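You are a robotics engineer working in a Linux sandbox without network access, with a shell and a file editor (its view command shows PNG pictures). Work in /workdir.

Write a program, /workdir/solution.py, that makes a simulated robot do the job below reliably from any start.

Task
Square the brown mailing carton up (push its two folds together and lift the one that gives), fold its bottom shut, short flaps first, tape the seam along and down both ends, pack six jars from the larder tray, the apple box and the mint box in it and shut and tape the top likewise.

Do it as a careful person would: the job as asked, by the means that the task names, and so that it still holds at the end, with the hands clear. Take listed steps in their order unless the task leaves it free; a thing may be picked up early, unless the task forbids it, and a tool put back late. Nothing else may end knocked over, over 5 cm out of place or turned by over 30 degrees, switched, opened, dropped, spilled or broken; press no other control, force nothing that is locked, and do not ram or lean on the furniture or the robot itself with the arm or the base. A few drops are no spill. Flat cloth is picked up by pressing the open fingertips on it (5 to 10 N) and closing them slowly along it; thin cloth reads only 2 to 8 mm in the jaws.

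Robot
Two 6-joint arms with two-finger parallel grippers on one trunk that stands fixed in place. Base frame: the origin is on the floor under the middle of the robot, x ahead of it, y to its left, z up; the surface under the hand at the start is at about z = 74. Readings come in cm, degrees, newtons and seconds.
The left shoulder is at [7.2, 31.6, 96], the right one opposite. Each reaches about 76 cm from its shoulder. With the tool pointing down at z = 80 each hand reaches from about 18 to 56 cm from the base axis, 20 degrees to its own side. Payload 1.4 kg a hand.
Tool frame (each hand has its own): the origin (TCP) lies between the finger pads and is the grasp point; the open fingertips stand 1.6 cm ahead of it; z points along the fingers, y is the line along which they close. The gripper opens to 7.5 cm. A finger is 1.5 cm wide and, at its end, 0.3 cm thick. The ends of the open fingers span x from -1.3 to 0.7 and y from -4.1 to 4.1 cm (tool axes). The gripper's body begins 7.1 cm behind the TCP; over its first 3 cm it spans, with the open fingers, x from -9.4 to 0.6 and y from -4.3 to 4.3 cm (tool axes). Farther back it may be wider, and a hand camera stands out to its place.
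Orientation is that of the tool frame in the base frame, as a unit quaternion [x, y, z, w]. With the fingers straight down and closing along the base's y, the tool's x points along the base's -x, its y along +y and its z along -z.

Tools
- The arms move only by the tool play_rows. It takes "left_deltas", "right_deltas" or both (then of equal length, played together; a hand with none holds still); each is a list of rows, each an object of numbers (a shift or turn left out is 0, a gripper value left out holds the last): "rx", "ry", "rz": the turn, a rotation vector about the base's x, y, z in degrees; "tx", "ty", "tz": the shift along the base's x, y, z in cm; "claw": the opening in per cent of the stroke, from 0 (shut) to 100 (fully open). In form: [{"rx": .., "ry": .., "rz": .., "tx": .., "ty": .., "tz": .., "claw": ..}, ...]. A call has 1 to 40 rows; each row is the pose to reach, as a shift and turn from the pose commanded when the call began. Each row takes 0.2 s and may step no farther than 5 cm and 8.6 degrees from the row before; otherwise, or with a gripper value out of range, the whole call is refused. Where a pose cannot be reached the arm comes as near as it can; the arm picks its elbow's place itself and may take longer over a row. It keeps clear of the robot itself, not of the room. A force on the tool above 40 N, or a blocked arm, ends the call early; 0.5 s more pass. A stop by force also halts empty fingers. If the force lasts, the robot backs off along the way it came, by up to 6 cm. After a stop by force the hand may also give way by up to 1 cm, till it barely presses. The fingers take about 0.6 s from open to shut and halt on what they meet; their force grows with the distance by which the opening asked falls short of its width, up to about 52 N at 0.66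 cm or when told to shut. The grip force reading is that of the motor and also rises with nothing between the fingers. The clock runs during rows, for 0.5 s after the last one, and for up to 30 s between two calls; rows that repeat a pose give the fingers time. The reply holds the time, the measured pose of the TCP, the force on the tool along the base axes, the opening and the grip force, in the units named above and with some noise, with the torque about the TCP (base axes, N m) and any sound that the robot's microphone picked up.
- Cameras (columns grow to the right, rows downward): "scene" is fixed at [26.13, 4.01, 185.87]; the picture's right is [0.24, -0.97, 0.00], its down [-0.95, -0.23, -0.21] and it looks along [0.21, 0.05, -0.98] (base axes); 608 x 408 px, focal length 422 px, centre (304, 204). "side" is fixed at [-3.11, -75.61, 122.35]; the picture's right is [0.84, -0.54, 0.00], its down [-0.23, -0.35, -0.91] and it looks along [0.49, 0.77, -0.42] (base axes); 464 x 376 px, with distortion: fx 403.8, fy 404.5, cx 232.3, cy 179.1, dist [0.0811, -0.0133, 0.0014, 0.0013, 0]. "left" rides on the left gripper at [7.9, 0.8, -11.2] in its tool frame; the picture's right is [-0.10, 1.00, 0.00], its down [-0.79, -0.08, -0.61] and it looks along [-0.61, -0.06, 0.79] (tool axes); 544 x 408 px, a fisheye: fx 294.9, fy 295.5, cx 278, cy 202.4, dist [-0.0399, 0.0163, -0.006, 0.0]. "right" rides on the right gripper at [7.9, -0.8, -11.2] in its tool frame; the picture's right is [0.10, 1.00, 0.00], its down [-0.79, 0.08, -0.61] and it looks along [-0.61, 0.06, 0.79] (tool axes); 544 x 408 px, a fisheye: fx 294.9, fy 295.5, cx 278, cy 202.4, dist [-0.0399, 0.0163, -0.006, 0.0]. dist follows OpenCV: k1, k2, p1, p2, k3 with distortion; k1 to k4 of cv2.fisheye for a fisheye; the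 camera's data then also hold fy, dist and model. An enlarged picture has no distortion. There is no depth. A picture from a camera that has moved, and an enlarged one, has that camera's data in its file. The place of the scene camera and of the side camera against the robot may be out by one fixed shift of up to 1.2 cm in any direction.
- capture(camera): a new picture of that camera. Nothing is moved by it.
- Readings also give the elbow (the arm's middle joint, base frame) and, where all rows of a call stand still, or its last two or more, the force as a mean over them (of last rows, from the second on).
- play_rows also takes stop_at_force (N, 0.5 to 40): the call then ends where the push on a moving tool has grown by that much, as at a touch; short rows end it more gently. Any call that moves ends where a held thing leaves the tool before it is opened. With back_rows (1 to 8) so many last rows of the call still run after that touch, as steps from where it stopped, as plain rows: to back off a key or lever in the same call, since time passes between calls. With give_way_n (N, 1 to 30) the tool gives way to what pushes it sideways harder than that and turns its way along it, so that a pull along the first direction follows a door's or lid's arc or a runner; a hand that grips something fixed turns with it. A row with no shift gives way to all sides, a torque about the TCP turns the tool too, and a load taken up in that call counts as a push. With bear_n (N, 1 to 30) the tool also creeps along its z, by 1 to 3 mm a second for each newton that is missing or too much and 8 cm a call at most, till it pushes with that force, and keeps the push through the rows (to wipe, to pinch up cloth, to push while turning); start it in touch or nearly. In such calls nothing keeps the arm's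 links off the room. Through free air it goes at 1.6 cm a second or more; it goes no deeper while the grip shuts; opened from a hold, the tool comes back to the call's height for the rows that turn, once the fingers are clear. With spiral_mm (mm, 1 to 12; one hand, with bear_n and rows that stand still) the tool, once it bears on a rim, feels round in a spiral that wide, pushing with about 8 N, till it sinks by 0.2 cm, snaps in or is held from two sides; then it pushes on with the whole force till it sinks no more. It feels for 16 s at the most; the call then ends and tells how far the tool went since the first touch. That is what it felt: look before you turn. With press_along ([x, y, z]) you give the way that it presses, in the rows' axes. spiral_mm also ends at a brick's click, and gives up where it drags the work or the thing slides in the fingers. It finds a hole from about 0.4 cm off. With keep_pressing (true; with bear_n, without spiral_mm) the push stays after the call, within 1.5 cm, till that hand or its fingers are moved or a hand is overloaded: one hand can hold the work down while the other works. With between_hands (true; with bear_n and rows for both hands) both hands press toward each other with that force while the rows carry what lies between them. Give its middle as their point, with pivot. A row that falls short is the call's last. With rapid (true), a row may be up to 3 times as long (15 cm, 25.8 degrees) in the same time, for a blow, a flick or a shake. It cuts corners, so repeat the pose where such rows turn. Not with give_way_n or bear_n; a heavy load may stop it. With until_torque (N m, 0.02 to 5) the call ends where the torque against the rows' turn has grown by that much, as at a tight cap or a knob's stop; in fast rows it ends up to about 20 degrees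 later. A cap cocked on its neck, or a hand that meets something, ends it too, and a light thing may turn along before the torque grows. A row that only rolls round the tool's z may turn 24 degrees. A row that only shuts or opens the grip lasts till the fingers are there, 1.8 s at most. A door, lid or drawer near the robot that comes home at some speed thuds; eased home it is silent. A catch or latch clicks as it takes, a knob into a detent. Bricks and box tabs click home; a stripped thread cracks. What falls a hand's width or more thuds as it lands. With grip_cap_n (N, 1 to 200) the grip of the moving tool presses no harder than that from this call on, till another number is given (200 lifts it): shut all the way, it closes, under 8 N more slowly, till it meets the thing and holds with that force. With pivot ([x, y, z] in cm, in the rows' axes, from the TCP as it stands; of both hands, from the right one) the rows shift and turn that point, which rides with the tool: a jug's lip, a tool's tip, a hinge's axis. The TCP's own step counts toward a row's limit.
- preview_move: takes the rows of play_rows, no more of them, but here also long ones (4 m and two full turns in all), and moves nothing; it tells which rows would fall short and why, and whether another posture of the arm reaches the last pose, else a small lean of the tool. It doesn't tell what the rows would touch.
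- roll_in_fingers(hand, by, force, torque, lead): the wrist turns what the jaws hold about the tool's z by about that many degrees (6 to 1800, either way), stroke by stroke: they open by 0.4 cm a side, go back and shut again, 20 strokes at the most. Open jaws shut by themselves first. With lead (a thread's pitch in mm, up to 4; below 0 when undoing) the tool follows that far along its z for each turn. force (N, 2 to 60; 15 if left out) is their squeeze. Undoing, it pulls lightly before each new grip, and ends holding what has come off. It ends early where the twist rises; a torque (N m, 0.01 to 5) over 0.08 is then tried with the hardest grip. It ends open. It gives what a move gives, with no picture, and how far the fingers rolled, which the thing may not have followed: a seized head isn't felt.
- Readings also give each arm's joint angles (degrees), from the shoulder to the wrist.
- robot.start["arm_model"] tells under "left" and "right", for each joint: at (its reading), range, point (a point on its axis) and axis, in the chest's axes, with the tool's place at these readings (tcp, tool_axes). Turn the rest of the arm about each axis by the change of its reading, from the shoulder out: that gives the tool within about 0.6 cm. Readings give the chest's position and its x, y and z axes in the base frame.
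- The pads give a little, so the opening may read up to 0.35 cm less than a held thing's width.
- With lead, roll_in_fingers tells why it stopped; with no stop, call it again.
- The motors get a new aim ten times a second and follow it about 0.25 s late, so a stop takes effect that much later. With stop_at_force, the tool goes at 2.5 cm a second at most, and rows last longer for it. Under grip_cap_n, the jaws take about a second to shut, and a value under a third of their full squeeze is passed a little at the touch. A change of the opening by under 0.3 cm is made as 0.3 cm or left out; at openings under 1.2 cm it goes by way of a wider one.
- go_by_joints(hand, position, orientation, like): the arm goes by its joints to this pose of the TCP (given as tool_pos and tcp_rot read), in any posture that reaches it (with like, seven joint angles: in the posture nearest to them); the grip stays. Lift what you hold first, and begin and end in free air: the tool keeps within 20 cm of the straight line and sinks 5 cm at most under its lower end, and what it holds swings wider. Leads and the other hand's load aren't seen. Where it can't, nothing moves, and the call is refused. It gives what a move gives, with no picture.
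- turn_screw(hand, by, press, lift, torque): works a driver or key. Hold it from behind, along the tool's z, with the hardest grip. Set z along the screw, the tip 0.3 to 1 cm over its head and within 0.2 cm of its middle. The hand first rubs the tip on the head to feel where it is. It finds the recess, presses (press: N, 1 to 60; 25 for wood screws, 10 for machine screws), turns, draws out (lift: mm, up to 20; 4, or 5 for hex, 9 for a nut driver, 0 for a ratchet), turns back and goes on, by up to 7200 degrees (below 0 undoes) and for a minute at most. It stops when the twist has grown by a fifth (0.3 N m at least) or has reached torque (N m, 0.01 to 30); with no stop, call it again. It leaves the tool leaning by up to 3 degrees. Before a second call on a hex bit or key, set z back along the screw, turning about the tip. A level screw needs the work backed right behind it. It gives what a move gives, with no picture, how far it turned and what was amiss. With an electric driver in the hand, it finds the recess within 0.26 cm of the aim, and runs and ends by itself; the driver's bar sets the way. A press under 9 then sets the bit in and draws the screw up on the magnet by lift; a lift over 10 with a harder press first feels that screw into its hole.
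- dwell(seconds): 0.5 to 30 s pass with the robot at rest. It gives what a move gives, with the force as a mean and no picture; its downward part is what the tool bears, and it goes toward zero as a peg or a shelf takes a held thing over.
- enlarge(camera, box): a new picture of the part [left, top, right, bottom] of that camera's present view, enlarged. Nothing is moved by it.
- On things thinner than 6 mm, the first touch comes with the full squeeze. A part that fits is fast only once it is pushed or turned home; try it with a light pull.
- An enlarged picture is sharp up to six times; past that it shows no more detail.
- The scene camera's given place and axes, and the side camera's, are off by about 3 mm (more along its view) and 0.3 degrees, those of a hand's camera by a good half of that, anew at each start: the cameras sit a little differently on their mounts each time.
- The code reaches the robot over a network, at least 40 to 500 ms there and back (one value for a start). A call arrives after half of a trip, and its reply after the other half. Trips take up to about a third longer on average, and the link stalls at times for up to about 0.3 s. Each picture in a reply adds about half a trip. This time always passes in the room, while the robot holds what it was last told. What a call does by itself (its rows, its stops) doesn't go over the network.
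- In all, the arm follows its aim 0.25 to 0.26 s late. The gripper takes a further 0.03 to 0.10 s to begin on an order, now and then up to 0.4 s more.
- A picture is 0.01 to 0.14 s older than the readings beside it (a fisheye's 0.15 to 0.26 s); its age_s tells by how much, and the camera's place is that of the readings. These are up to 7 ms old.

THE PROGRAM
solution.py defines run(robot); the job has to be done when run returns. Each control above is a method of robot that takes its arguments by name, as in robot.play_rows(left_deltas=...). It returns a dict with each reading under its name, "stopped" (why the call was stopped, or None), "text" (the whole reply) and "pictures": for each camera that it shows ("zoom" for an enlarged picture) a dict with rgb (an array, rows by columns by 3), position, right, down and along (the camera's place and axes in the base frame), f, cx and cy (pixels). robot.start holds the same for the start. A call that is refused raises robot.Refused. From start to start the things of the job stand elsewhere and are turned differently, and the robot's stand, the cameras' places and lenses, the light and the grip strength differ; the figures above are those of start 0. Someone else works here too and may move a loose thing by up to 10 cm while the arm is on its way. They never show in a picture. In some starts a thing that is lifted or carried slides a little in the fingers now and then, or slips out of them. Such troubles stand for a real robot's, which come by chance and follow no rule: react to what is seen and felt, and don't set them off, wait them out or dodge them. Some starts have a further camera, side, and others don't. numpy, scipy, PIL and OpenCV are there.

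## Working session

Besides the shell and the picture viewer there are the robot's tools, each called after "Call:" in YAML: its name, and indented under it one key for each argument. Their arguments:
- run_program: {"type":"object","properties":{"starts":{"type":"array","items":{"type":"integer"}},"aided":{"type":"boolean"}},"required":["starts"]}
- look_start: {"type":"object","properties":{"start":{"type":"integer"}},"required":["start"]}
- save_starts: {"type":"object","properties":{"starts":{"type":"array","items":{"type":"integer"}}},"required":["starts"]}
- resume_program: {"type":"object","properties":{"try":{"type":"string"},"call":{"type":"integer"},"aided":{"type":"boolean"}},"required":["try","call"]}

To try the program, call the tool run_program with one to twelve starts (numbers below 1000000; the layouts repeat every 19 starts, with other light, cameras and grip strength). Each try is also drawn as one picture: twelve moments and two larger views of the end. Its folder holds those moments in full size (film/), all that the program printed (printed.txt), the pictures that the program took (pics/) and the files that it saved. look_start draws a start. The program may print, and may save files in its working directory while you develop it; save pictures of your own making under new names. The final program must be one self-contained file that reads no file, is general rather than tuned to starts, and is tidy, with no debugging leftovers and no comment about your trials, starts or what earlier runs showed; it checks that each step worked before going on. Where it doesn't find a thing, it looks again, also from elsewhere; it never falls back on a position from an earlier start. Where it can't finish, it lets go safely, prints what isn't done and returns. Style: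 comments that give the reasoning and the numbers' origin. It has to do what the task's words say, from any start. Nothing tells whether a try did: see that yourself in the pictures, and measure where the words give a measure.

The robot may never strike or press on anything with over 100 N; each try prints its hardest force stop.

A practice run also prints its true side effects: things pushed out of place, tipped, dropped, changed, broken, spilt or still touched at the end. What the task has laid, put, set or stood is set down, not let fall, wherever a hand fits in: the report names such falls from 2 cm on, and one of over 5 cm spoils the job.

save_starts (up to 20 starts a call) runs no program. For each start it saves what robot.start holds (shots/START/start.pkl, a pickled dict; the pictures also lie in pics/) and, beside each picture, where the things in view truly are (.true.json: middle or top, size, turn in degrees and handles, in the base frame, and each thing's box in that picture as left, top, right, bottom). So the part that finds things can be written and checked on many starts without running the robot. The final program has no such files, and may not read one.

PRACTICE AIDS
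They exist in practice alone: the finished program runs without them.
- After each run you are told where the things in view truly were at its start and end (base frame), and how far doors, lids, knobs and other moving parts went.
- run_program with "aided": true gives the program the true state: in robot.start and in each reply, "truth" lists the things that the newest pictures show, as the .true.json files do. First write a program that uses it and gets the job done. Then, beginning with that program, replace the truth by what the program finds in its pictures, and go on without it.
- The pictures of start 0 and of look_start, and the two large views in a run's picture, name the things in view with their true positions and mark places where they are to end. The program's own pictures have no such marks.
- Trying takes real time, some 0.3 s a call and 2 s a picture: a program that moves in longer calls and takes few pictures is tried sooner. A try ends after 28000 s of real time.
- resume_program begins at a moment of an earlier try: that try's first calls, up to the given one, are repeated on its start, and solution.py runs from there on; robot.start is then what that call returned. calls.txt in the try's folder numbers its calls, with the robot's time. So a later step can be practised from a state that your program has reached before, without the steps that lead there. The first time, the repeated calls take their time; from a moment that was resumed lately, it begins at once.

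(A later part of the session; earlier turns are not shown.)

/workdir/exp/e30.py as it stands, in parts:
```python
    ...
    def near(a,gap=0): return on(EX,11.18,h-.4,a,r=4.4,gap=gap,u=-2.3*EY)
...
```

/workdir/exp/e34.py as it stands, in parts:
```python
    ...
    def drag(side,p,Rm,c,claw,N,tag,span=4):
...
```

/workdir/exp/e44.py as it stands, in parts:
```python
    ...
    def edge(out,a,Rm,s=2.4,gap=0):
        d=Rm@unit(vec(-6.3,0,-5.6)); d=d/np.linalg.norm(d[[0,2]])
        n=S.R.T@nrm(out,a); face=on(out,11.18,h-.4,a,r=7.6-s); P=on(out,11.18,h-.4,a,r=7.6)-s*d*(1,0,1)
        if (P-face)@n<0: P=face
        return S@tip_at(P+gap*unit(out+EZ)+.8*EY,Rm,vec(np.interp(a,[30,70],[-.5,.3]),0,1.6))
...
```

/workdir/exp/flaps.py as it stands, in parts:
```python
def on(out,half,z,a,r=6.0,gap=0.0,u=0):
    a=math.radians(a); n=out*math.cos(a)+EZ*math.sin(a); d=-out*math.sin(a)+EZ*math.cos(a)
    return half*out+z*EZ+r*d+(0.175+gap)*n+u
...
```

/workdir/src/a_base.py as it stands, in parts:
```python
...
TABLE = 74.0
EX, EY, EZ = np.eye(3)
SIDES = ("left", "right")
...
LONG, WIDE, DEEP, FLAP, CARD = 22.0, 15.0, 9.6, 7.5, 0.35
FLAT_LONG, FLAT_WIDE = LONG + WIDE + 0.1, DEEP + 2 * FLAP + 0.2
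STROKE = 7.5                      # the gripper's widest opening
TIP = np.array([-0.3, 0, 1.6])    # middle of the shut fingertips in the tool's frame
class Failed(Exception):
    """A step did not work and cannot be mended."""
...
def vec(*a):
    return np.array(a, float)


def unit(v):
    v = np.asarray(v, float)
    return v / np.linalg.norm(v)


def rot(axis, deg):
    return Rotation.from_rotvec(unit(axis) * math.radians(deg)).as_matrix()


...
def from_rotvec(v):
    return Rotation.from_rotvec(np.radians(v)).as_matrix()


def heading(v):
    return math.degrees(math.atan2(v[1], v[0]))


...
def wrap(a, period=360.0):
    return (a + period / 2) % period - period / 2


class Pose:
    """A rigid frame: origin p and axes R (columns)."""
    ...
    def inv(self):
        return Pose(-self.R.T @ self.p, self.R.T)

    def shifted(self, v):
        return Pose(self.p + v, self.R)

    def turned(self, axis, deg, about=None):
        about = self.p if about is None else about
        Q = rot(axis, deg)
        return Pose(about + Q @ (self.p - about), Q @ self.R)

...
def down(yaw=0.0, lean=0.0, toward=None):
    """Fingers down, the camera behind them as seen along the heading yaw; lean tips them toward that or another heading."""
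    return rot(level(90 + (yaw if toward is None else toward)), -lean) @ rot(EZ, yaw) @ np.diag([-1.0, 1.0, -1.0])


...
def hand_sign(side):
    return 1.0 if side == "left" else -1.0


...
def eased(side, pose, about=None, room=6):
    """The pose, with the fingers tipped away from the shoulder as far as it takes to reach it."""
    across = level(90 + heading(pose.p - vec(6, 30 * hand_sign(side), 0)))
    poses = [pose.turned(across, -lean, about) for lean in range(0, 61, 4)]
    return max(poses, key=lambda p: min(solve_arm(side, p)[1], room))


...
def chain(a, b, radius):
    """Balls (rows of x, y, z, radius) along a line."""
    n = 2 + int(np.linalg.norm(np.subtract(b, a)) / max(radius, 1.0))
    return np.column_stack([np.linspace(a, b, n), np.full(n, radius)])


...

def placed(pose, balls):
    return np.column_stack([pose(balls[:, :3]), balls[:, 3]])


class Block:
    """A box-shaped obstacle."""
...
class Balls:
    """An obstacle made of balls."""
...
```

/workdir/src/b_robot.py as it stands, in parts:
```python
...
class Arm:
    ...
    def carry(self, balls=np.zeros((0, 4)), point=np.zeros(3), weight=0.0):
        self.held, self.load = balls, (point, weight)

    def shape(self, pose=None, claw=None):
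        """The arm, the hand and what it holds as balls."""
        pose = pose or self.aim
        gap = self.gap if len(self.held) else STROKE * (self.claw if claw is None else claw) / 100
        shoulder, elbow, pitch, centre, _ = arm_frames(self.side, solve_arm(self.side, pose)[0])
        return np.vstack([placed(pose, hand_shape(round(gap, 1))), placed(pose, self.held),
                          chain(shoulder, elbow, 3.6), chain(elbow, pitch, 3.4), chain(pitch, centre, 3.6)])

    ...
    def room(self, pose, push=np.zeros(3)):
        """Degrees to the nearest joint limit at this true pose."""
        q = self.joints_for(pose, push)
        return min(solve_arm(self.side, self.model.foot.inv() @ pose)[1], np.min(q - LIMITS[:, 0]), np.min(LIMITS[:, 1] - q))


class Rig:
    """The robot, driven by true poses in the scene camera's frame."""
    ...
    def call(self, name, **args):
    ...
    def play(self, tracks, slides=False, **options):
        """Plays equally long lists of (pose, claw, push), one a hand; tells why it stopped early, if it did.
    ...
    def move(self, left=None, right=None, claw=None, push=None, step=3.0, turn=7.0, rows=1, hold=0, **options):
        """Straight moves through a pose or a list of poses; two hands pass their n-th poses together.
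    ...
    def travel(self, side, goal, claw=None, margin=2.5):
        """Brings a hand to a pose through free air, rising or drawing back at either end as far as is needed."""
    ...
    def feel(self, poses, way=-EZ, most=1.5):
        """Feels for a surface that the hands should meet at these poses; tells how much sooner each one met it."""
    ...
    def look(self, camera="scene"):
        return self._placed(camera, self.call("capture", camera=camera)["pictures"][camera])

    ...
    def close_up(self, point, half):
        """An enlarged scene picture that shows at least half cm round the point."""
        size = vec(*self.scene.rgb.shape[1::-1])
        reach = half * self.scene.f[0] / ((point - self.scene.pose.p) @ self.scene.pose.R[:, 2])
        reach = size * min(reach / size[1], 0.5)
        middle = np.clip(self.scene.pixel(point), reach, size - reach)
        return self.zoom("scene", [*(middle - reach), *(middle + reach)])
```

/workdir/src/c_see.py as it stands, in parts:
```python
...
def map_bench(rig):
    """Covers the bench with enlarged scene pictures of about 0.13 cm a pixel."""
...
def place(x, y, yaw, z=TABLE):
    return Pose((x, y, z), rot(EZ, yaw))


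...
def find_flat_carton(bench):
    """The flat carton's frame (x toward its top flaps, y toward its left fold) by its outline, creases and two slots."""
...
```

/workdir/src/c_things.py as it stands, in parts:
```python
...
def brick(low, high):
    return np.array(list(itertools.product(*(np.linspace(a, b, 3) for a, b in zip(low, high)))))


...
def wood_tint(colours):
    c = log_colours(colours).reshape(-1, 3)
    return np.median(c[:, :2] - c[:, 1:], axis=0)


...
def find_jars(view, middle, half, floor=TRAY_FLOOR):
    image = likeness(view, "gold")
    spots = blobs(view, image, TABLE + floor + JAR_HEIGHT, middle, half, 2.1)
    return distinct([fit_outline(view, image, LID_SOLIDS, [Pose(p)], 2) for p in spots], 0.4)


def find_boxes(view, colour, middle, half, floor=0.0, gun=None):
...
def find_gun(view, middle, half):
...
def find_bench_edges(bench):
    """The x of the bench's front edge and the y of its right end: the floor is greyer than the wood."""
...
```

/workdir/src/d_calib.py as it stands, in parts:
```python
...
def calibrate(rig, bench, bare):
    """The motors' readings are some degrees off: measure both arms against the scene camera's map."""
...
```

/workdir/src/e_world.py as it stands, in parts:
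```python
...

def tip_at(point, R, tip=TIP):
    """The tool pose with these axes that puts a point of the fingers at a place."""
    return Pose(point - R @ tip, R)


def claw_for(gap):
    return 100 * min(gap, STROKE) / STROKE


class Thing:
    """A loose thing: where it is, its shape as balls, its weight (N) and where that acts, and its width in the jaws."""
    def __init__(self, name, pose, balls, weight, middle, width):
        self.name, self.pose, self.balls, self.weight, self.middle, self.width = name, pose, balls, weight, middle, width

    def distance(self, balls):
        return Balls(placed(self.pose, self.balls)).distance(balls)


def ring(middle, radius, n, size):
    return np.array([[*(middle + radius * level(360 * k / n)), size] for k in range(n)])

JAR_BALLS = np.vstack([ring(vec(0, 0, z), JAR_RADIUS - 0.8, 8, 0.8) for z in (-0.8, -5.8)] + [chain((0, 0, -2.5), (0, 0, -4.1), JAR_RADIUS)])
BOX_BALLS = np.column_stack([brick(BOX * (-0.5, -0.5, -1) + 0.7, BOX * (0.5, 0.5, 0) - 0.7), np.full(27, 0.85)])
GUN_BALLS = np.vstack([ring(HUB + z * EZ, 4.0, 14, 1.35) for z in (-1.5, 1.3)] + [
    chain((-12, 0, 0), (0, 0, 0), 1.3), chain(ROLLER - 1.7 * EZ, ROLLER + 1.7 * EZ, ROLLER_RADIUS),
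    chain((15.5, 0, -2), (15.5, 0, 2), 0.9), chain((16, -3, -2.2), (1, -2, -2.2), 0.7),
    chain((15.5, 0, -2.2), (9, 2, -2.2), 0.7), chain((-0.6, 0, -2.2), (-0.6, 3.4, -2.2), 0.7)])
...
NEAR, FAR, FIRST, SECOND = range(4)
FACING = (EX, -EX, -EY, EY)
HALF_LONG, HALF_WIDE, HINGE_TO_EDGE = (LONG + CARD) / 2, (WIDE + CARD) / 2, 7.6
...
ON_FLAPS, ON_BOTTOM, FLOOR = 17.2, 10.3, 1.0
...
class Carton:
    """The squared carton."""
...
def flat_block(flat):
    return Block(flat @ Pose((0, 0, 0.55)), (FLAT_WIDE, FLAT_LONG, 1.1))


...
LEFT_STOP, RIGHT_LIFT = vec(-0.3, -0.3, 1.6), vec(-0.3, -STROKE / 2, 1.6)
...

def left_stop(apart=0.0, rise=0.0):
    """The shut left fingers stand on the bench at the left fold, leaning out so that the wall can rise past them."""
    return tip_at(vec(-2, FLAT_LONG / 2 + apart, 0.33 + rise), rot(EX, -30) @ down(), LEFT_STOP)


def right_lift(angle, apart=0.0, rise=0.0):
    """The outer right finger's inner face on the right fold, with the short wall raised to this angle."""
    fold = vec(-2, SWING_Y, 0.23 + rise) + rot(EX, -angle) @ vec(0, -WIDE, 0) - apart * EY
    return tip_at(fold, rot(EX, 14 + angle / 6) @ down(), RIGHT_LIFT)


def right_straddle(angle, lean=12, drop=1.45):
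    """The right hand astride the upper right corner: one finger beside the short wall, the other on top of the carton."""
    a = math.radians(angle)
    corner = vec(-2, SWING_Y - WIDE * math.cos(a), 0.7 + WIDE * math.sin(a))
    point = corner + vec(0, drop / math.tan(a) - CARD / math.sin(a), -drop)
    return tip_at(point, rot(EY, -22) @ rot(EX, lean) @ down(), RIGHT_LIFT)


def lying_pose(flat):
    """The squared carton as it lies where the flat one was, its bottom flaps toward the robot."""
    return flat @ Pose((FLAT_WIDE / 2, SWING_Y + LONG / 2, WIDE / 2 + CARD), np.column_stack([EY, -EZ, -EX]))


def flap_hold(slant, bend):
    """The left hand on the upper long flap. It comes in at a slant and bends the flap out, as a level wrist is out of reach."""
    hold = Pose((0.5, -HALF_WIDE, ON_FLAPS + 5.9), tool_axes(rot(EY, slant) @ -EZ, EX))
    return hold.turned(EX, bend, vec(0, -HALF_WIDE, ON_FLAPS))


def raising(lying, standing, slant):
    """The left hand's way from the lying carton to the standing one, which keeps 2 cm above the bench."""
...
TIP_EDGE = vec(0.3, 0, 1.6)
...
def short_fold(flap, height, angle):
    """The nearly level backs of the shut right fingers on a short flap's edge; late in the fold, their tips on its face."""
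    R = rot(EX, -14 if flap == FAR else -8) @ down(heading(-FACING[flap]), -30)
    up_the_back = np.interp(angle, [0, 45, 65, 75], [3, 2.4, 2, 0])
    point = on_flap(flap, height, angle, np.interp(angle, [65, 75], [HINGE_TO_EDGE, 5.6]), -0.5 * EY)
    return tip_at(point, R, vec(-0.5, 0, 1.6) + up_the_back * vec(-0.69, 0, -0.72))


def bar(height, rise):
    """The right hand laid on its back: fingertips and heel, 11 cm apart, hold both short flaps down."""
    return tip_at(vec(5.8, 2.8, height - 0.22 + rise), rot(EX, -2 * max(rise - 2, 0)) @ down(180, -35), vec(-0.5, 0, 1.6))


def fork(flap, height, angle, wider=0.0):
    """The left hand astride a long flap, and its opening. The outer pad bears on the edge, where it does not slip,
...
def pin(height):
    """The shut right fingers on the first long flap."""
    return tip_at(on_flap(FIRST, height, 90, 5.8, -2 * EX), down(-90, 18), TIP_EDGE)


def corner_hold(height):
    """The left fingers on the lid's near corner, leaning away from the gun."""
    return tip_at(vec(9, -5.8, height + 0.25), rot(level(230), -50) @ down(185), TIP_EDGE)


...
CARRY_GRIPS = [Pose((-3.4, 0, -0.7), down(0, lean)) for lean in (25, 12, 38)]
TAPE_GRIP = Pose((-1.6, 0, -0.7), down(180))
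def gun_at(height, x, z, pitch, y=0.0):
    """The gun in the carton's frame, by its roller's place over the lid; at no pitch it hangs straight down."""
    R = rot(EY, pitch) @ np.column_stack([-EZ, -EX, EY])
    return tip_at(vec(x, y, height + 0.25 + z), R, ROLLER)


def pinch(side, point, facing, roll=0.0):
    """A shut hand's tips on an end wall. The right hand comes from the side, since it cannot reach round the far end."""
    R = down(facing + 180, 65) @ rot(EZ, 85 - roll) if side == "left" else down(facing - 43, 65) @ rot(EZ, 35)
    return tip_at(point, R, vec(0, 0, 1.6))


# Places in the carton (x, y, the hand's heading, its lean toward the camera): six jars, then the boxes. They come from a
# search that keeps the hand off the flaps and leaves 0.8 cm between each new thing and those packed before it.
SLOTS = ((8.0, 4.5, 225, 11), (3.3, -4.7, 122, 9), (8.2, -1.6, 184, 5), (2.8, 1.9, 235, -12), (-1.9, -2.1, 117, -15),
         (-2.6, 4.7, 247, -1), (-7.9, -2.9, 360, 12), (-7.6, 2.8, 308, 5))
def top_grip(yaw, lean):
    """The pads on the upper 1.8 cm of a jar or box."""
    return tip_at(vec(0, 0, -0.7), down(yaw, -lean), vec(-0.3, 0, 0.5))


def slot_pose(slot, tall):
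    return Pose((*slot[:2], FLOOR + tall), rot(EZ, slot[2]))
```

```bash
cd /workdir && cp -r src /tmp/src_before_job && python3 - <<'E'
import re
p='src/a_base.py'; s=open(p).read()
s=s.replace('''def rot(axis, deg):
    return Rotation.from_rotvec(unit(axis) * math.radians(deg)).as_matrix()
''','''def rot(axis, deg):
    return cv2.Rodrigues(unit(axis) * math.radians(deg))[0]
''')
s=s.replace('''    return Rotation.from_rotvec(np.radians(v)).as_matrix()
''','''    return cv2.Rodrigues(np.radians(v))[0]
''')
s=s.replace('''def placed(pose, balls):''','''def lattice(low, high, pitch=2.0):
    """Points that fill a box, as balls of no size."""
    axes = [np.linspace(a, b, 1 + math.ceil((b - a) / pitch)) for a, b in zip(low, high)]
    return np.array(list(itertools.product(*axes, [0.0])))


def placed(pose, balls):''')
open(p,'w').write(s)
E
cat > src/f_job.py <<'E'


# ------------------------------------------------------------------ planning

def best(candidates, margins, enough=2.0):
    """The first candidate with enough margin everywhere, or else the one whose least margin is greatest; and that margin."""
    found, most = None, -np.inf
    for candidate in candidates:
        least = np.inf
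        for margin in margins(candidate):
            least = min(least, margin)
            if least <= most:
                break
        else:
            found, most = candidate, least
            if most >= enough:
                break
    return found, most


def places(xs, ys, yaws, near):
    """Poses on a grid at the height of a given one, the nearest to it first."""
    poses = [(x, y, yaw) for x in xs for y in ys for yaw in yaws]
    poses.sort(key=lambda p: math.hypot(p[0] - near.p[0], p[1] - near.p[1], wrap(p[2] - heading(near.R[:, 0])) / 4))
    return (place(*p, near.p[2]) for p in poses)


class Work:
    """The room that a stage of the job takes, in the carton's frame: holds (side, pose, claw), loose shapes, and the
    points that need the bench under them."""

    def __init__(self, holds, shapes, feet):
        self.holds, self.shapes, self.feet = holds, shapes, feet

    def at(self, frame):
        return Work([(s, frame @ p, c) for s, p, c in self.holds], [placed(frame, b) for b in self.shapes], frame(self.feet))


def squaring_work():
    holds = [("left", left_stop(1.2), 0), ("right", right_lift(2, 1.2), 100), ("right", right_lift(50), 100)]
    holds += [("right", right_straddle(a), 100) for a in (92, 132)] + [(s, drag(s), 0) for s in SIDES]
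    wall = lattice((-FLAT_WIDE / 2, -WIDE, 0), (FLAT_WIDE / 2, 0, 0))
    shapes = [lattice((-FLAT_WIDE / 2, -FLAT_LONG / 2, 0.5), (FLAT_WIDE / 2, FLAT_LONG / 2, 0.5)),
              placed(Pose((0, FLAT_LONG / 2, 0), rot(EX, -135)), wall)]
    return Work(holds, shapes, brick((-6, -FLAT_LONG / 2, 0), (6, FLAT_LONG / 2, 0)))


def sealing_work(height):
    guns = [gun_at(height, *p) for p in ((-16, -5, -10), (-10, 1.7, 0), (8, 1.2, 25), (12.55, -5, 50), (12.55, -5, 26))]
    holds = [("right", short_fold(f, height, a), 0) for f in (NEAR, FAR) for a in (0, 45, 105)]
    holds += [("left", fork(f, height, a)[0], 60) for f in (FIRST, SECOND) for a in (0, 52, 90)]
    holds += [("right", bar(height, 0), 0), ("right", bar(height, 6), 0), ("right", pin(height), 0), ("left", corner_hold(height), 0)]
    holds += [("right", g @ TAPE_GRIP, 30) for g in guns]
    if height == ON_BOTTOM:
        for k, slot in enumerate(SLOTS):
            hold = slot_pose(slot, JAR_HEIGHT if k < 6 else BOX[2]) @ top_grip(0, slot[3])
            holds += [("left" if k < 6 else "right", hold.shifted(rise * EZ), 75) for rise in (0, 7.8)]
    body = lattice((-11.4, -7.9, 0), (11.4, 7.9, height + FLAP), 2.5)
    return Work(holds, [body] + [placed(g, GUN_BALLS) for g in guns], brick((-8.5, -5, 0), (8.5, 5, 0)))


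def pinch_holds(frame, y):
    facing = heading(frame.R[:, 0])
    return [(s, pinch(s, frame(13 * hand_sign(s), y, z), facing, roll), 0) for s in SIDES for z, roll in ((8.6, 0), (14, 90))]


# ------------------------------------------------------------------- the job

PARK = {s: Pose((14, 56 * hand_sign(s), 98), down(60 * hand_sign(s))) for s in SIDES}
READY = {s: Pose((27, 42 * hand_sign(s), 100), down(20 * hand_sign(s), 15)) for s in SIDES}


class Bench:
    """What stands on the bench, and the handling of single things."""

    def __init__(self, robot):
        self.rig = Rig(robot)
        self.things = self.rig.obstacles
        self.in_hand = {}

    def map(self):
        bench = map_bench(self.rig)
        middle = bench.seen & (np.abs(bench.points[..., 1]) < 45) & (np.abs(bench.points[..., 0] - 55) < 20)
        bench.wood = self.rig.wood["scene"] = wood_tint(bench.rgb[middle])
        return bench

    def survey(self):
        rig = self.rig
        rig.move(**PARK, step=4.5, turn=8.2)
        bench = self.map()
        inside = np.abs(find_flat_carton(bench)[0].inv()(bench.points))
        calibrate(rig, bench, bench.seen & ((inside[..., 0] > FLAT_WIDE / 2 + 3) | (inside[..., 1] > FLAT_LONG / 2 + 3)))
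        self.corner = vec(*find_bench_edges(bench))
        # The instruction card stands at the back of the bench, 52 cm or more behind its edge.
        self.things["card"] = Block(Pose((self.corner[0] + 57, 0, TABLE)), (10, 200, 70))
        for _ in range(3):
            rig.move(**PARK, step=4.5, turn=8.2)
            missing = self.take_stock(self.map())
            if not missing:
                return
        raise Failed("cannot find " + ", ".join(missing))

    def support(self, points):
        """How far these points are inside the bench's front edge and right end."""
        return np.min(np.atleast_2d(points)[:, :2] - self.corner)

    def take_stock(self, bench):
        """Finds the things of the job on a map of the bench; tells which are missing."""
        def on_bench(poses):
            return [p for p in poses if self.support(p.p) > 0 and p.p[0] < self.corner[0] + 50 and p.p[1] < self.corner[1] + 112]

        middle = self.corner + (25, 56)
        self.flat, _ = find_flat_carton(bench)
        self.things["carton"] = flat_block(self.flat)
        gun, jars = find_gun(bench, middle, 56), on_bench(find_jars(bench, middle, 56))[:6]
        if gun is None or len(jars) < 6:
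            return ["the tape gun"] * (gun is None) + ["six jars"] * (len(jars) < 6)
        self.things["gun"] = Thing("gun", gun, GUN_BALLS, 3.7, vec(4, 1.5, 0), 2.2)
        for k, pose in enumerate(jars):
            self.things["jar %d" % k] = Thing("jar %d" % k, pose, JAR_BALLS, 1.5, vec(0, 0, -3.3), 2 * JAR_RADIUS)
        low, high = (f([p.p for p in jars], axis=0) for f in (np.min, np.max))
        self.things["tray"] = Block(Pose((*(low + high)[:2] / 2, TABLE + 0.7)), (*(high - low)[:2] + 10, 1.4))
        for name, colour in BOXES.items():
            found = on_bench(find_boxes(bench, colour, middle, 56, gun=gun))
            if not found:
                return ["the " + name]
            self.things[name] = Thing(name, found[0], BOX_BALLS, 0.5, vec(0, 0, -3.6), BOX[1])
        return []

    def margins(self, work, ignore=()):
        """One by one: the support, the room to the joint limits (4 degrees count as 1 cm), and the distance to other things."""
        arms = self.rig.arms
        if len(work.feet):
            yield self.support(work.feet)
        for side, pose, _ in work.holds:
            yield arms[side].room(pose) / 4
        others = [thing for name, thing in self.things.items() if name not in ignore]
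        for balls in itertools.chain(work.shapes, (arms[s].shape(p, c) for s, p, c in work.holds)):
            yield min(thing.distance(balls) for thing in others)

    def search(self, thing, view, half):
        """Where a view shows a thing of this kind within half cm of its last place, not counting its known fellows."""
        middle = thing.pose.p
        if thing.name == "gun":
            found = [p for p in [find_gun(view, thing.pose(HUB), half)] if p]
        elif thing.name in BOXES:
            gun = self.things.get("gun")
            found = find_boxes(view, BOXES[thing.name], middle, half, gun=gun and gun.pose)
            found = [p.turned(EZ, 180) if p.gap(thing.pose)[1] > 90 else p for p in found]
        else:
            fellows = [t.pose for name, t in self.things.items() if name.startswith("jar") and t is not thing]
            found = find_jars(view, middle, half, middle[2] - JAR_HEIGHT - TABLE)
            found = [Pose(p.p, thing.pose.R) for p in found if all(p.gap(f)[0] > 3 for f in fellows)]
        return min(found, key=lambda p: p.gap(thing.pose)[0], default=None)

    def refind(self, thing, side=None):
        """Looks where a thing is now: from the hand over it, else from above with the hands out of the way."""
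        rig = self.rig
        found = self.search(thing, rig.look(side), 6) if side else None
        for attempt in range(3):
            if found is None:
                if side or attempt:
                    for s in SIDES:
                        if not rig.arms[s].push.any():
                            rig.travel(s, (PARK if attempt else READY)[s])
                found = self.search(thing, rig.close_up(thing.pose.p, 22 + 8 * attempt), 16 + 8 * attempt)
        if found is None:
            raise Failed("cannot find the " + thing.name)
        moved, thing.pose = thing.pose.gap(found), found
        return moved[0] + moved[1] / 8

    def reach(self, side, thing, grip, pose=None, ignore=()):
        """The margins for taking a thing by a grip, or for setting it down so at another place."""
        hold = (pose or thing.pose) @ grip
        holds = [(side, hold.shifted(rise * EZ), claw_for(thing.jaws(grip) + 2.5)) for rise in (0, HOVER)]
        return self.margins(Work(holds, [], []), (thing.name, "tray", "bench", *ignore))

    def take(self, side, thing, grips):
        """Lifts a thing by the first grip that is handy, and tells which that was; None if there is none."""
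        rig, arm, misses = self.rig, self.rig.arms[side], 0
        for _ in range(8):
            grip, margin = best(grips, lambda g: self.reach(side, thing, g), 1.0)
            if margin < 0.4:
                return None
            width = thing.jaws(grip)
            claw = claw_for(width + 3)
            rig.travel(side, (thing.pose @ grip).shifted(HOVER * EZ), claw)
            if self.refind(thing, side) > 1.2:
                continue
            hold = thing.pose @ grip
            rig.move(**{side: [hold.shifted(3.5 * EZ)]}, step=2)
            if not rig.move(**{side: hold}, step=1, hold=1, stop_at_force=18):
                rig.move(**{side: hold}, claw=0, hold=2, grip_cap_n=thing.squeeze)
                if abs(arm.gap - width) < 0.6:
                    arm.carry(placed(grip.inv(), thing.balls), grip.inv()(thing.middle), thing.weight)
                    rig.move(**{side: hold.shifted(HOVER * EZ)}, step=2)
                    if abs(arm.gap - width) < 0.6:
                        self.in_hand[side] = self.things.pop(thing.name), grip
                        return grip
                    arm.carry()
            rig.move(**{side: arm.aim}, claw=claw, hold=1, grip_cap_n=200)
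            rig.move(**{side: hold.shifted(HOVER * EZ)}, step=2)
            misses += 1
            if misses == 3:
                break
        raise Failed("cannot get hold of the " + thing.name)

    def let_go(self, side, pose, opening=2.0):
        """Stands the held thing down from just over its place, opens the fingers and lifts them off."""
        rig, arm = self.rig, self.rig.arms[side]
        thing, grip = self.in_hand[side]
        hold = pose @ grip
        rig.move(**{side: hold.shifted(0.8 * EZ)}, step=1.5, stop_at_force=15)
        arm.carry()
        # Heights are known to 0.35 cm; the arm yields by that much at about 6 N.
        rig.move(**{side: hold.shifted(-0.3 * EZ)}, step=0.5, hold=1)
        rig.move(**{side: arm.aim}, claw=claw_for(thing.jaws(grip) + opening), hold=2, grip_cap_n=200)
        thing.pose = pose
        self.things[thing.name] = self.in_hand.pop(side)[0]
        rig.move(**{side: hold.shifted(HOVER * EZ)}, step=2)

    def put(self, side, pose):
        self.rig.travel(side, (pose @ self.in_hand[side][1]).shifted(HOVER * EZ))
        self.let_go(side, pose)


class Job(Bench):
    def plan(self):
        """Chooses where the carton is squared, taped and packed, and where the gun waits meanwhile."""
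        gun, carton = self.things["gun"], ("carton", "bench")
        squaring, bottom, top = squaring_work(), sealing_work(ON_FLAPS), sealing_work(ON_BOTTOM)

        def sealing_place(work, y, extra):
            def margins(frame):
                yield from extra(frame)
                yield from self.margins(work.at(frame), carton + ("gun",))
                yield from self.margins(Work(pinch_holds(frame, y), [], []), carton + ("gun",))
            return best(places(np.arange(34, 49), np.arange(-14, 9), (110, 114, 118, 122, 126, 130), place(40, -4, 126)), margins)

        self.standing, a = sealing_place(bottom, PINCH_Y, lambda frame: ())
        # The packed carton has to leave the gun's own place free.
        self.upright, b = sealing_place(top, -PINCH_Y, lambda frame: [gun.distance(placed(frame, top.shapes[0]))])

        def raisable(flat):
            lying = lying_pose(flat)
            return best(range(-30, -61, -6), lambda slant: self.margins(raising_work(lying, self.standing, slant), carton + ("gun",)))

        def margins(flat):
            yield from self.margins(squaring.at(flat), carton + ("gun",))
            yield raisable(flat)[1]

        flats = places(np.arange(40, 53, 1.5), np.arange(-24, 9, 1.5), range(-15, 16, 5), self.flat)
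        self.lane, c = best(flats, margins)
        taken = [squaring.at(self.lane), bottom.at(self.standing), top.at(self.upright),
                 Work(pinch_holds(self.standing, PINCH_Y) + pinch_holds(self.upright, -PINCH_Y), [], []),
                 Work([], [placed(self.flat, squaring.shapes[0])], [])]
        balls = np.vstack([b for w in taken for b in w.shapes[:2] + [self.rig.arms[s].shape(p, k) for s, p, k in w.holds]])
        self.taken = Balls(balls[balls[:, 2] - balls[:, 3] < TABLE + 9])
        self.note("margins", a, b, c)
        if min(a, b, c) < 0:
            raise Failed("there is no room on the bench to work in")

    def gun_park(self, grip):
        """A place where the gun is out of the way and can be taken both by this grip and by the one for taping."""
        gun = self.in_hand["right"][0]

        def margins(pose):
            yield self.support(pose(np.array([HUB, ROLLER, (-1, 0, 0)]))) - 1
            for g in (TAPE_GRIP, grip):
                yield from self.reach("right", gun, g, pose)
            yield from self.margins(Work([], [placed(pose, GUN_BALLS)], []), ("bench",))
            yield self.taken.distance(placed(pose, GUN_BALLS))

        return best(places(np.arange(16, 55, 2), np.arange(-66, -10, 2), range(-180, 180, 10), place(35, -46, 60, TABLE + GUN_Z)), margins)

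    def clear_gun(self):
        gun = self.things["gun"]
        grip = self.take("right", gun, CARRY_GRIPS)
        if grip is None:
            raise Failed("the tape gun is out of reach")
        self.gun_home, self.carry_grip = gun.pose, grip
        self.parking, margin = self.gun_park(grip)
        self.note("gun park", margin)
        self.put("right", self.parking)

    def return_gun(self):
        gun = self.things["gun"]
        if self.take("right", gun, [self.carry_grip]) is None:
            raise Failed("the tape gun is out of reach")
        self.put("right", self.gun_home)
        self.rig.travel("right", READY["right"])
        if self.refind(gun) > 3:
            raise Failed("the tape gun is not back in its place")

    # ---- squaring

    def hover_flat(self, poses, claws):
        """Brings the hands to poses in the flat carton's frame, following it if it is moved meanwhile."""
        for _ in range(4):
            for side in SIDES:
                self.rig.travel(side, self.flat @ poses[side], claws[side])
            before = self.flat
            self.see_flat()
            if before.gap(self.flat)[0] < 1.5 and before.gap(self.flat)[1] < 5:
                return
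        raise Failed("the flat carton does not lie still")

    def slide(self):
        """Drags the flat carton under the fingertips to where there is room at both folds."""
        rig = self.rig
        for arm in rig.arms.values():
            arm.contact = TIP
        for _ in range(4):
            distance, angle = self.flat.gap(self.lane)
            if distance < 1.3 and angle < 3.5:
                return
            self.hover_flat({s: drag(s, 3) for s in SIDES}, dict(left=0, right=0))
            rig.move(**{s: self.flat @ drag(s, 0.8) for s in SIDES}, step=1)
            rise = rig.feel({s: self.flat @ drag(s) for s in SIDES})
            start, goal = ({s: frame @ drag(s, rise.get(s, -0.5)) for s in SIDES} for frame in (self.flat, self.lane))
            # Pressed with 3 N, the carton and the joints' friction take some 4 N a hand to move.
            pull = {s: 4 * unit(goal[s].p - start[s].p) * min(1, start[s].gap(goal[s])[0] / 2) - 3 * EZ for s in SIDES}
            rig.move(**start, push=-3 * EZ, rows=2)
            rig.move(**goal, push=pull, step=1.2, turn=3)
            rig.move(**goal, push=-3 * EZ)
            rig.move(**{s: p.shifted(4 * EZ) for s, p in goal.items()}, push=0)
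            self.flat = self.lane
            self.see_flat()
        if self.flat.gap(self.lane)[0] > 3:
            raise Failed("the flat carton cannot be slid clear")

    def square(self):
        """Pushes the folds together and lifts the right one, whose short wall lies underneath and so can swing up."""
        rig, left, right = self.rig, self.rig.left, self.rig.right
        left.contact, right.contact = LEFT_STOP, RIGHT_LIFT
        rise = dict(left=0, right=0)

        def hands(angle, apart=0.0, up=0.0):
            return dict(left=self.flat @ left_stop(apart, rise["left"] + up), right=self.flat @ right_lift(angle, apart, rise["right"] + up))

        def press(angle, force, **how):
            poses = hands(angle)
            way = unit(poses["left"](LEFT_STOP) - poses["right"](RIGHT_LIFT))
            rig.move(**poses, push=dict(left=-force * way, right=force * way), rows=3, **how)
            return np.linalg.norm(left.at(LEFT_STOP) - right.at(RIGHT_LIFT))

        for force in (13, 18, 24):
            self.slide()
            left.contact, right.contact = LEFT_STOP, RIGHT_LIFT
            self.hover_flat(dict(left=left_stop(1.2, 3.5), right=right_lift(2, 1.2, 3.5)), dict(left=0, right=100))
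            rig.move(**hands(2, 1.2, 0.6), step=1.5)
            touch = hands(2, 1.2)
            found = rig.feel(dict(left=touch["left"], right=touch["right"].shifted(-0.75 * EZ)))
            rise.update(found)
            rig.move(**hands(2, 1.2), push=0)
            rig.move(**hands(2), step=0.4)
            span = press(2, 6, step=0.5, hold=1)
            press(10, 6, step=0.5)
            press(10, force, step=0.5, hold=1)
            press(16, force - 2, step=0.8)
            # At 28 degrees the folds are 1.1 cm nearer to each other; a carton that only tilts keeps its length.
            shrunk = span - press(28, force - 5, step=0.8)
            self.note("shrunk", rise, span, shrunk)
            if shrunk > 0.6:
                break
            press(2, 3, step=0.8)
            rig.move(**hands(2, 1.2), push=0)
            rig.move(**hands(2, 1.2, 3.5))
            rise.update(left=0, right=0)
            self.see_flat()
        else:
            raise Failed("the carton's folds do not give")
        for angle, force in ((38, 6), (50, 4), (70, 3), (90, 2)):
            press(angle, force, step=0.8)
        self.see_tube(90)

        # The creases spring back by some 43 degrees, so the walls are folded that far past square and held a while.
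        def astride(angle, **how):
            return self.flat @ right_straddle(angle, **how).shifted(rise["right"] * EZ)

        axes = self.flat.R
        rig.move(right=[astride(90, lean=29, drop=1.0), astride(92)], step=0.8, turn=4)
        rig.move(right=astride(92), push=axes @ vec(0, 2, -7), rows=3)
        rig.move(left=[left.aim.shifted(axes @ v) for v in (vec(0, 3, 3), vec(-4, 8, 14), vec(-12, 16, 18))], push=0)
        rig.move(right=[astride(a) for a in np.arange(96, 133, 4)], push=axes @ vec(0, 1, -6), step=1)
        rig.call("dwell", seconds=8)
        rig.move(right=[astride(115)] + [astride(a).shifted(axes @ vec(0, -1, 1)) for a in (100, 85)], push=0, step=0.8)
        rig.move(right=right.aim.shifted(axes @ vec(-3, -4, 4)))
        self.things["carton"] = Carton(lying_pose(self.flat), ON_FLAPS)
        rig.travel("right", READY["right"])
        if abs(self.see_tube(92) - 90) > 12:
            raise Failed("the carton does not stay square")

    def stand(self):
        """Takes the lying carton by a flap and stands it on its top flaps, bottom up."""
        rig, arm = self.rig, self.rig.left
        arm.contact = TIP
        for _ in range(4):
            lying = self.things["carton"].pose
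            slant, _ = best(range(-30, -61, -6), lambda s: self.margins(raising_work(lying, self.standing, s), ("carton", "bench")))
            grip = lying @ flap_hold(slant, 18)
            rig.travel("left", grip.shifted(-5 * grip.R[:, 2]), 100)
            self.see_tube(90)
            if lying.gap(self.things["carton"].pose)[0] > 1.5:
                continue
            lying = self.things["carton"].pose
            grip = lying @ flap_hold(slant, 18)
            rig.move(left=grip, step=1.5)
            rig.move(left=grip, claw=0, hold=4, grip_cap_n=20)
            if 0.1 < arm.gap < 1:
                break
            rig.move(left=grip, claw=100, hold=2)
            rig.move(left=grip.shifted(-5 * grip.R[:, 2]))
        else:
            raise Failed("cannot get hold of the carton's flap")
        rig.move(left=raising(lying, self.standing, slant), step=1.5, turn=5)
        end = self.standing @ flap_hold(slant, 0)
        rig.move(left=end, step=0.5, turn=3)
        rig.move(left=end, claw=50, hold=2, grip_cap_n=200)
        rig.move(left=end.shifted(-5 * end.R[:, 2]))
        self.things["carton"] = Carton(self.standing, ON_FLAPS)
        rig.travel("left", READY["left"])
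        self.see_carton()

    # ---- folding

    @property
    def carton(self):
        return self.things["carton"]

    def hover(self, side, pose, claw):
        """Brings a hand to a pose in the carton's frame, following the carton if it has shifted."""
        for _ in range(4):
            before = self.carton.pose
            self.rig.travel(side, before @ pose, claw)
            self.see_carton()
            if before.gap(self.carton.pose)[0] < 1.5 and before.gap(self.carton.pose)[1] < 6:
                return
        raise Failed("the carton does not stand still")

    def fold_short(self, flap):
        """Folds a short flap past level, after which it rests at about 60 degrees."""
        rig, height, out = self.rig, self.carton.height, FACING[flap]
        rig.right.contact = vec(-2, 0, 0)
        for _ in range(3):
            begin = max(self.carton.angles[flap], 0)
            if begin > 45:
                return
            self.hover("right", short_fold(flap, height, begin).shifted(2.5 * EZ), 0)
            frame = self.carton.pose
            rig.move(right=frame @ short_fold(flap, height, begin).shifted(0.6 * EZ))
            rows = [(frame @ short_fold(flap, height, a), 0,
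                     -frame.R @ (np.interp(a, [0, 30, 90], [1.5, 3.2, 4]) * EZ + np.interp(a, [0, 30, 90], [0.5, 0.9, 0]) * out))
                    for a in np.linspace(begin, 105, 19)]
            rig.play(dict(right=rows + rows[-1:] * 8), slides=True)
            back = [short_fold(flap, height, a) for a in (85, 65)] + [short_fold(flap, height, 60).shifted(4.5 * EZ)]
            rig.move(right=[frame @ p for p in back], push=0, step=1.5)
            self.carton.angles[flap] = 60
            self.see_carton()
        if self.carton.angles[flap] <= 45:
            raise Failed("a short flap does not fold")

    def fork_rows(self, flap, angles):
        """The left hand's rows for a long flap. The jaws only follow changes of 0.3 cm or more."""
        rows, gap = [], STROKE * self.rig.left.claw / 100
        for angle in angles:
            pose, wanted = fork(flap, self.carton.height, angle)
            rows.append((self.carton.pose @ pose, claw_for(gap), -np.interp(angle, [10, 25, 50, 65], [6, 5.1, 5.1, 6]) * EZ))
            gap = wanted if abs(wanted - gap) > 0.33 else gap
        return rows + [(rows[-1][0], claw_for(gap), rows[-1][2])] * 2

    def start_long(self, flap):
        """Sets the left hand astride a long flap and folds it a little over half way."""
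        rig, arm, height = self.rig, self.rig.left, self.carton.height
        wide, opening = fork(flap, height, 0, 4.5 - fork(flap, height, 0)[1])
        self.hover("left", wide.shifted(5.6 * EZ), claw_for(opening))
        rig.move(left=self.carton.pose @ wide.shifted(0.7 * EZ), step=1.2)
        pose, opening = fork(flap, height, 0)
        outer = np.sign(FACING[flap] @ pose.R[:, 1])
        arm.contact = vec(0.5, 1.5 * outer, 0)
        rig.move(left=self.carton.pose @ pose, claw=claw_for(opening), push=-4 * EZ, rows=3, hold=1)
        arm.contact = vec(0.5, outer, 0.5)
        rig.play(dict(left=self.fork_rows(flap, np.linspace(0, 52, 12))), slides=True)
        self.carton.angles[flap] = 52

    def fold(self):
        """Shuts the four flaps, the short ones first, and leaves the left hand holding the long ones down."""
        rig, left, right, height = self.rig, self.rig.left, self.rig.right, self.carton.height
        for flap in (FAR, NEAR):
            self.fold_short(flap)

        # A long flap jams on a short one that is not level, so the right hand bars both till the first lies over them.
        right.contact = vec(-5, 0, -1.55)
        rig.move(right=self.carton.pose @ bar(height, 5.5), claw=0)
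        rig.move(right=self.carton.pose @ bar(height, -0.5), push=-5 * EZ, step=0.8)
        self.carton.angles[:2] = 95, 95
        self.start_long(FIRST)
        self.see_carton()
        if self.carton.angles[FIRST] < 35:
            raise Failed("the first long flap does not fold")
        rises = (-0.5, -0.5, 0.5, 3, 5.5, 6, 6, 6, 6, 6, 6)
        rig.play(dict(left=self.fork_rows(FIRST, (52, 55, 57, 58, 62, 68, 75, 82, 90)),
                      right=[(self.carton.pose @ bar(height, r), 0, -5 * EZ * (r < 0)) for r in rises]), slides=True)
        self.carton.angles[:3] = 90, 90, 90
        right.contact = TIP_EDGE
        rig.move(right=self.carton.pose @ Pose((-3, 0, height + 8), down(-90, 24)))
        self.see_carton()
        if self.carton.angles[FIRST] < 70:
            raise Failed("the first long flap does not shut")

        # Pinning that flap with 14 N also holds the carton against the push on the second.
        rig.move(right=self.carton.pose @ pin(height).shifted(1.5 * EZ), step=2)
        rig.move(right=self.carton.pose @ pin(height), push=-14 * EZ, step=0.5)
        rig.move(left=left.aim.shifted(self.carton.pose.R @ vec(1, 0, 2.5)), push=0, step=1)
        rig.move(left=left.aim.shifted(self.carton.pose.R @ vec(9, 0, 4)))
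        self.start_long(SECOND)
        self.see_carton()
        rig.play(dict(left=self.fork_rows(SECOND, np.linspace(52, 90, 9))), slides=True)
        left.contact = TIP_EDGE
        rig.move(left=left.aim, push=-20 * EZ, rows=3)
        rig.move(right=self.carton.pose @ pin(height).shifted(4 * EZ), push=0, step=1.2)
        self.carton.angles[SECOND] = 90
        right.contact = TIP

    # ---- taping

    def tape(self):
        """Draws the gun up the far end, along the seam and down the near end, and cuts the tape by tilting it back."""
        rig, left, right = self.rig, self.rig.left, self.rig.right
        if self.take("right", self.things["gun"], [TAPE_GRIP]) is None:
            raise Failed("the tape gun is out of reach")
        self.see_carton()
        if min(self.carton.angles) < 80:
            raise Failed("the flaps are not shut")
        height, stop, fix = self.carton.height, (-19, -2, -15, 0, 0), np.zeros(3)
        self.hover("right", gun_at(height, *stop[:3]) @ TAPE_GRIP, 0)
        frame, right.contact, rig.heard = self.carton.pose, TAPE_GRIP.inv()(ROLLER), ""

        def go(*stops, step=0.8):
            """Each stop: the roller's x and height over the lid, the gun's pitch, and the push along x and z."""
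            nonlocal stop
            rows = []
            for goal in stops:
                change = np.abs(np.subtract(goal, stop))
                n = math.ceil(max(math.hypot(*change[:2]) / step, change[2] / 4, change[3:].max() / 2, 0.1))
                for x, z, pitch, along, up in np.linspace(stop, goal, n + 1)[1:]:
                    rows.append((frame @ gun_at(height, x, z, pitch).shifted(fix) @ TAPE_GRIP, 0, frame.R @ vec(along, 0, up)))
                stop = goal
            rig.play(dict(right=rows + rows[-1:]))
            self.note("roller", frame.inv()(right.at(right.contact)) - (height + 0.25) * EZ)

        def settle(keep):
            """Friction leaves the roller, 18 cm from the fingers, up to a centimetre off: aim that much further."""
            for _ in range(3):
                miss = gun_at(height, *stop[:3])(ROLLER) - frame.inv()(right.at(right.contact))
                if np.abs(miss).max() < 0.45:
                    break
                fix[:] += 0.8 * miss
                go(stop)
            fix[:] *= keep

        # The tape takes from 3 N on. The roller is lifted round the corners, where a push would make it jump.
        end = HALF_LONG + CARD / 2 + ROLLER_RADIUS
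        go((-end - 1, -5, -10, 0, 0), step=1.5)
        settle(EY)
        go((-end, -5, -10, 6, 0))
        go((-end, -4.2, -9, 6, 0.7), (-end, -0.9, -3, 6, 0.7))
        go((-12.7, -0.7, -3, 0.5, 0), (-12.7, 1, -1, 0.5, 0), (-11.8, 1.7, 0, 0, 0), (-10.2, 1.7, 0, 0, 0))
        settle(EX + EY)
        go((-10.2, 1.2, 0, 0, -6.5))
        fix[0] = 0
        go((-3, 1.2, 5, 0.5, -6.5))

        # The tape now holds the flaps; the left hand makes way and holds the carton by its corner.
        corner = frame @ corner_hold(height)
        rig.move(left=left.aim.shifted(2.5 * EZ), push=0, step=1)
        rig.move(left=corner.shifted(2 * EZ), claw=0)
        rig.move(left=corner, step=0.7)
        rig.move(left=corner, push=-16 * EZ, rows=3)
        go((4, 1.2, 12, 0.5, -6.5), (8, 1.2, 25, 0.5, -6.5), (10.1, 1.2, 36, 0.3, -6.5))
        go((10.3, 1.5, 38, 0, 0), (12.2, 1.5, 44, 0, 0), (13.1, 0.6, 48, 0, 0), (13.1, -1, 50, 0, 0))
        settle(EY + EZ)
        go((end, -1, 50, -6, 0))
        fix[2] = 0
        go((end, -5.1, 50, -6, -0.5))
        laid, rig.heard = "rip" in rig.heard, ""
        for pitch in (42, 34, 26):
            if "snap" not in rig.heard:
                go((end, -5.1, pitch, -5, 0))
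        cut = "snap" in rig.heard
        go((13.2, -5.1, stop[2], 0, 0), (16, -5, 30, 0, 0))
        go((16, 3, 30, 0, 0), (-6, 6, 0, 0, 0), step=2)
        rig.move(left=left.aim.shifted(2.5 * EZ), push=0, step=1)
        right.contact = left.contact = TIP
        rig.travel("left", READY["left"])
        self.put("right", self.parking)
        self.see_carton()
        if not (laid and cut) or min(self.carton.angles) < 80:
            raise Failed("the tape does not hold the flaps")

    # ---- turning over

    def turn_over(self):
        """A fingertip on each end wall, below the carton's weight and to one side: lifted, it swings over by itself."""
        rig = self.rig
        for arm in rig.arms.values():
            arm.contact = vec(0, 0, 1.6)

        def hands(frame, y, z, apart=0.0, roll=0.0):
            return {s: pinch(s, frame((11.35 + apart) * hand_sign(s), y, z), heading(frame.R[:, 0]), roll) for s in SIDES}

        def squeeze(frame):
            return {s: -7 * hand_sign(s) * frame.R[:, 0] for s in SIDES}

        def drawn_back(poses):
            return {s: p.shifted(3 * EZ - 6 * p.R[:, 2]) for s, p in poses.items()}

        for side, pose in drawn_back(hands(self.carton.pose, PINCH_Y, 9, 1.5)).items():
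            self.hover(side, self.carton.pose.inv() @ pose, 0)
        frame, goal = self.carton.pose, self.upright
        rig.move(**hands(frame, PINCH_Y, 9, 1.5))
        rig.move(**hands(frame, PINCH_Y, 9), step=0.6)
        rig.move(**hands(frame, PINCH_Y, 9), push=squeeze(frame), rows=4, hold=1)
        rig.move(**hands(frame, PINCH_Y, 14), step=1)
        rig.move(**hands(frame, PINCH_Y, 14, roll=90), turn=8.2, hold=3)
        rig.move(**hands(goal, -PINCH_Y, 14, roll=90), push=squeeze(goal), step=1.2, turn=3, hold=2)
        rig.move(**hands(goal, -PINCH_Y, 8.6, roll=90), step=0.8)
        rig.move(**hands(goal, -PINCH_Y, 8.6, 0.3, 90), push=0, rows=3)
        rig.move(**hands(goal, -PINCH_Y, 9, 3, 90))
        rig.move(**drawn_back(hands(goal, -PINCH_Y, 9, 3, 90)))
        self.things["carton"] = Carton(goal, ON_BOTTOM)
        for side in SIDES:
            rig.arms[side].contact = TIP
            rig.travel(side, READY[side])
        self.see_carton()

    # ---- packing

    def bring_nearer(self, side, thing, final):
        """A far thing can only be reached with the hand leaning: it is set down nearer, where the final grips reach it."""
        round_ = thing.name not in BOXES
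        grips = [top_grip(yaw, -lean) for lean in range(0, 71, 10) for yaw in range(0, 360, 15 if round_ else 90)]
        grip = self.take(side, thing, grips)
        if grip is None:
            raise Failed("the %s is out of reach" % thing.name)

        def margins(pose):
            tray = self.things["tray"]
            on_tray = np.min(tray.half[:2] - np.abs(tray.pose.inv()(pose.p)[:2])) - 2.5
            yield on_tray if round_ else self.support(pose.p) - 4
            yield from self.reach(side, thing, grip, pose)
            yield from self.margins(Work([], [placed(pose, thing.balls)], []), ("bench", "tray") if round_ else ("bench",))
            yield best(final, lambda g: self.reach(side, thing, g, pose))[1]

        x, y, _ = thing.pose.p
        pose, margin = best(places(np.arange(24, x, 2), np.arange(y - 24, y + 25, 2), range(0, 360, 30), thing.pose), margins, 1.5)
        self.note("nearer", pose.p, margin)
        self.put(side, pose)

    def pack_one(self, side, choice, slot):
        rig, jar = self.rig, choice[0].name not in BOXES
        grips = [top_grip(yaw, slot[3]) for yaw in (sorted(range(-180, 180, 15), key=abs) if jar else (0, 180))]
        for _ in range(3):
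            choice = sorted(choice, key=lambda t: t.pose.p[0])
            thing, margin = best(choice, lambda t: [best(grips, lambda g: self.reach(side, t, g), 1.0)[1]], 0.8)
            grip = self.take(side, thing, grips) if margin > 0.4 else None
            if grip:
                break
            self.bring_nearer(side, choice[0], grips)
        else:
            raise Failed("the %s is out of reach" % thing.name)
        tall = JAR_HEIGHT if jar else BOX[2]
        hold = slot_pose(slot, tall) @ top_grip(0, slot[3])
        self.see_carton()
        frame = self.carton.pose
        # The way in: half way to the middle and 1.5 cm over the flaps' edges, tilted if the arm needs it; then over its place.
        over = frame @ hold.shifted(vec(-slot[0] / 2, -slot[1] / 2, ON_BOTTOM + HINGE_TO_EDGE + 1.5 - FLOOR))
        entry = eased(side, over, over(0, 0, tall))
        rig.travel(side, entry)
        rig.move(**{side: frame @ hold.shifted(7.8 * EZ)}, step=2, turn=5, hold=1)
        self.let_go(side, frame @ hold @ grip.inv(), 0.5)
        rig.move(**{side: entry}, step=2.5)
        del self.things[thing.name]
        self.note("packed", thing.name, frame.inv()(thing.pose.p))

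    def pack(self):
        for slot in SLOTS[:6]:
            self.pack_one("left", [t for name, t in self.things.items() if name.startswith("jar")], slot)
        self.rig.travel("left", READY["left"])
        for name, slot in zip(BOXES, SLOTS[6:]):
            self.pack_one("right", [self.things[name]], slot)

    def note(self, *words):
        pass
E
python3 - <<'E'
p='/workdir/src/e_world.py'; s=open(p).read()
s=s.replace('''        self.name, self.pose, self.balls, self.weight, self.middle, self.width = name, pose, balls, weight, middle, width

    def distance''','''        self.name, self.pose, self.balls, self.weight, self.middle, self.width = name, pose, balls, weight, middle, width
        self.squeeze = 12 if name in BOXES else 200      # light card is spoilt by a hard grip

    def jaws(self, grip):
        """Its width between the fingers in this grip."""
        return BOX[0] if self.name in BOXES and abs(grip.R[0, 1]) > 0.7 else self.width

    def distance''')
s=s.replace('''def tip_at(point''','''BOXES = {"apple box": "red", "mint box": "green"}
HOVER = 7.0       # the height over a grip from which a thing is looked at, and to which it is lifted


def tip_at(point''',1)
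s=s.replace('''def left_stop(apart''','''def drag(side, rise=0.0):
    """Shut fingertips on top of the flat carton."""
    return tip_at(vec(0, 11 * hand_sign(side), 1.0 + rise), down())


def left_stop(apart''',1)
s=s.replace('''def pinch(side''','''PINCH_Y = 1.7     # how far beside the middle of the end walls the carton is pinched to turn it over


def pinch(side''',1)
open(p,'w').write(s)
p='/workdir/src/f_job.py'; s=open(p).read()
s=s.replace('''def sealing_work(height):''','''def raising_work(lying, standing, slant):
    path = raising(lying, standing, slant)
    poses = [path[0].shifted(-5 * path[0].R[:, 2]), *path[::2], standing @ flap_hold(slant, 0)]
    return Work([("left", p, 60) for p in poses], [], [])


def sealing_work(height):''',1)
open(p,'w').write(s)
E
cat k.py | head -40
```

```text
exec(open('off.py').read())
new=dict(globals()); exec(open('exp/flaps.py').read().replace('def on(','def on(')); exec(open('exp/tape.py').read())
h=17.2
for a in (0,30,70,90):
    print(a,*['%.2f %.1f|'%p.gap(q) for p,q in ((short_fold(FAR,h,a),back_pose(-EX,h,a)),(short_fold(NEAR,h,a),back_pose(EX,h,a)),(fork(FIRST,h,a)[0],fold_pose(-EY,h,a,8.2*EX)[0]),(fork(SECOND,h,a)[0],fold_pose(EY,h,a,6.5*EX,4.8)[0]),(gun_at(h,3,1,a,.3)@TAPE_GRIP,gun_pose(Pose((0,0,h+.25)),3,1,a,.3)))], right_lift(a)(RIGHT_LIFT), vec(-2,-3.5-15*math.cos(math.radians(a)),.23+15*math.sin(math.radians(a))))
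T=Pose((0,7.5,0)); box=T@Pose((0,0,7.85),np.column_stack([EY,EZ,EX])); hold=Pose((0.5,7.68,-12.3+1.5),tool_axes(rot(EY,-42)@EZ,EX))
print((box@hold.turned(EX,18,vec(0,7.68,-4.8))).gap(lying_pose(Pose())@flap_hold(42,18)))
```

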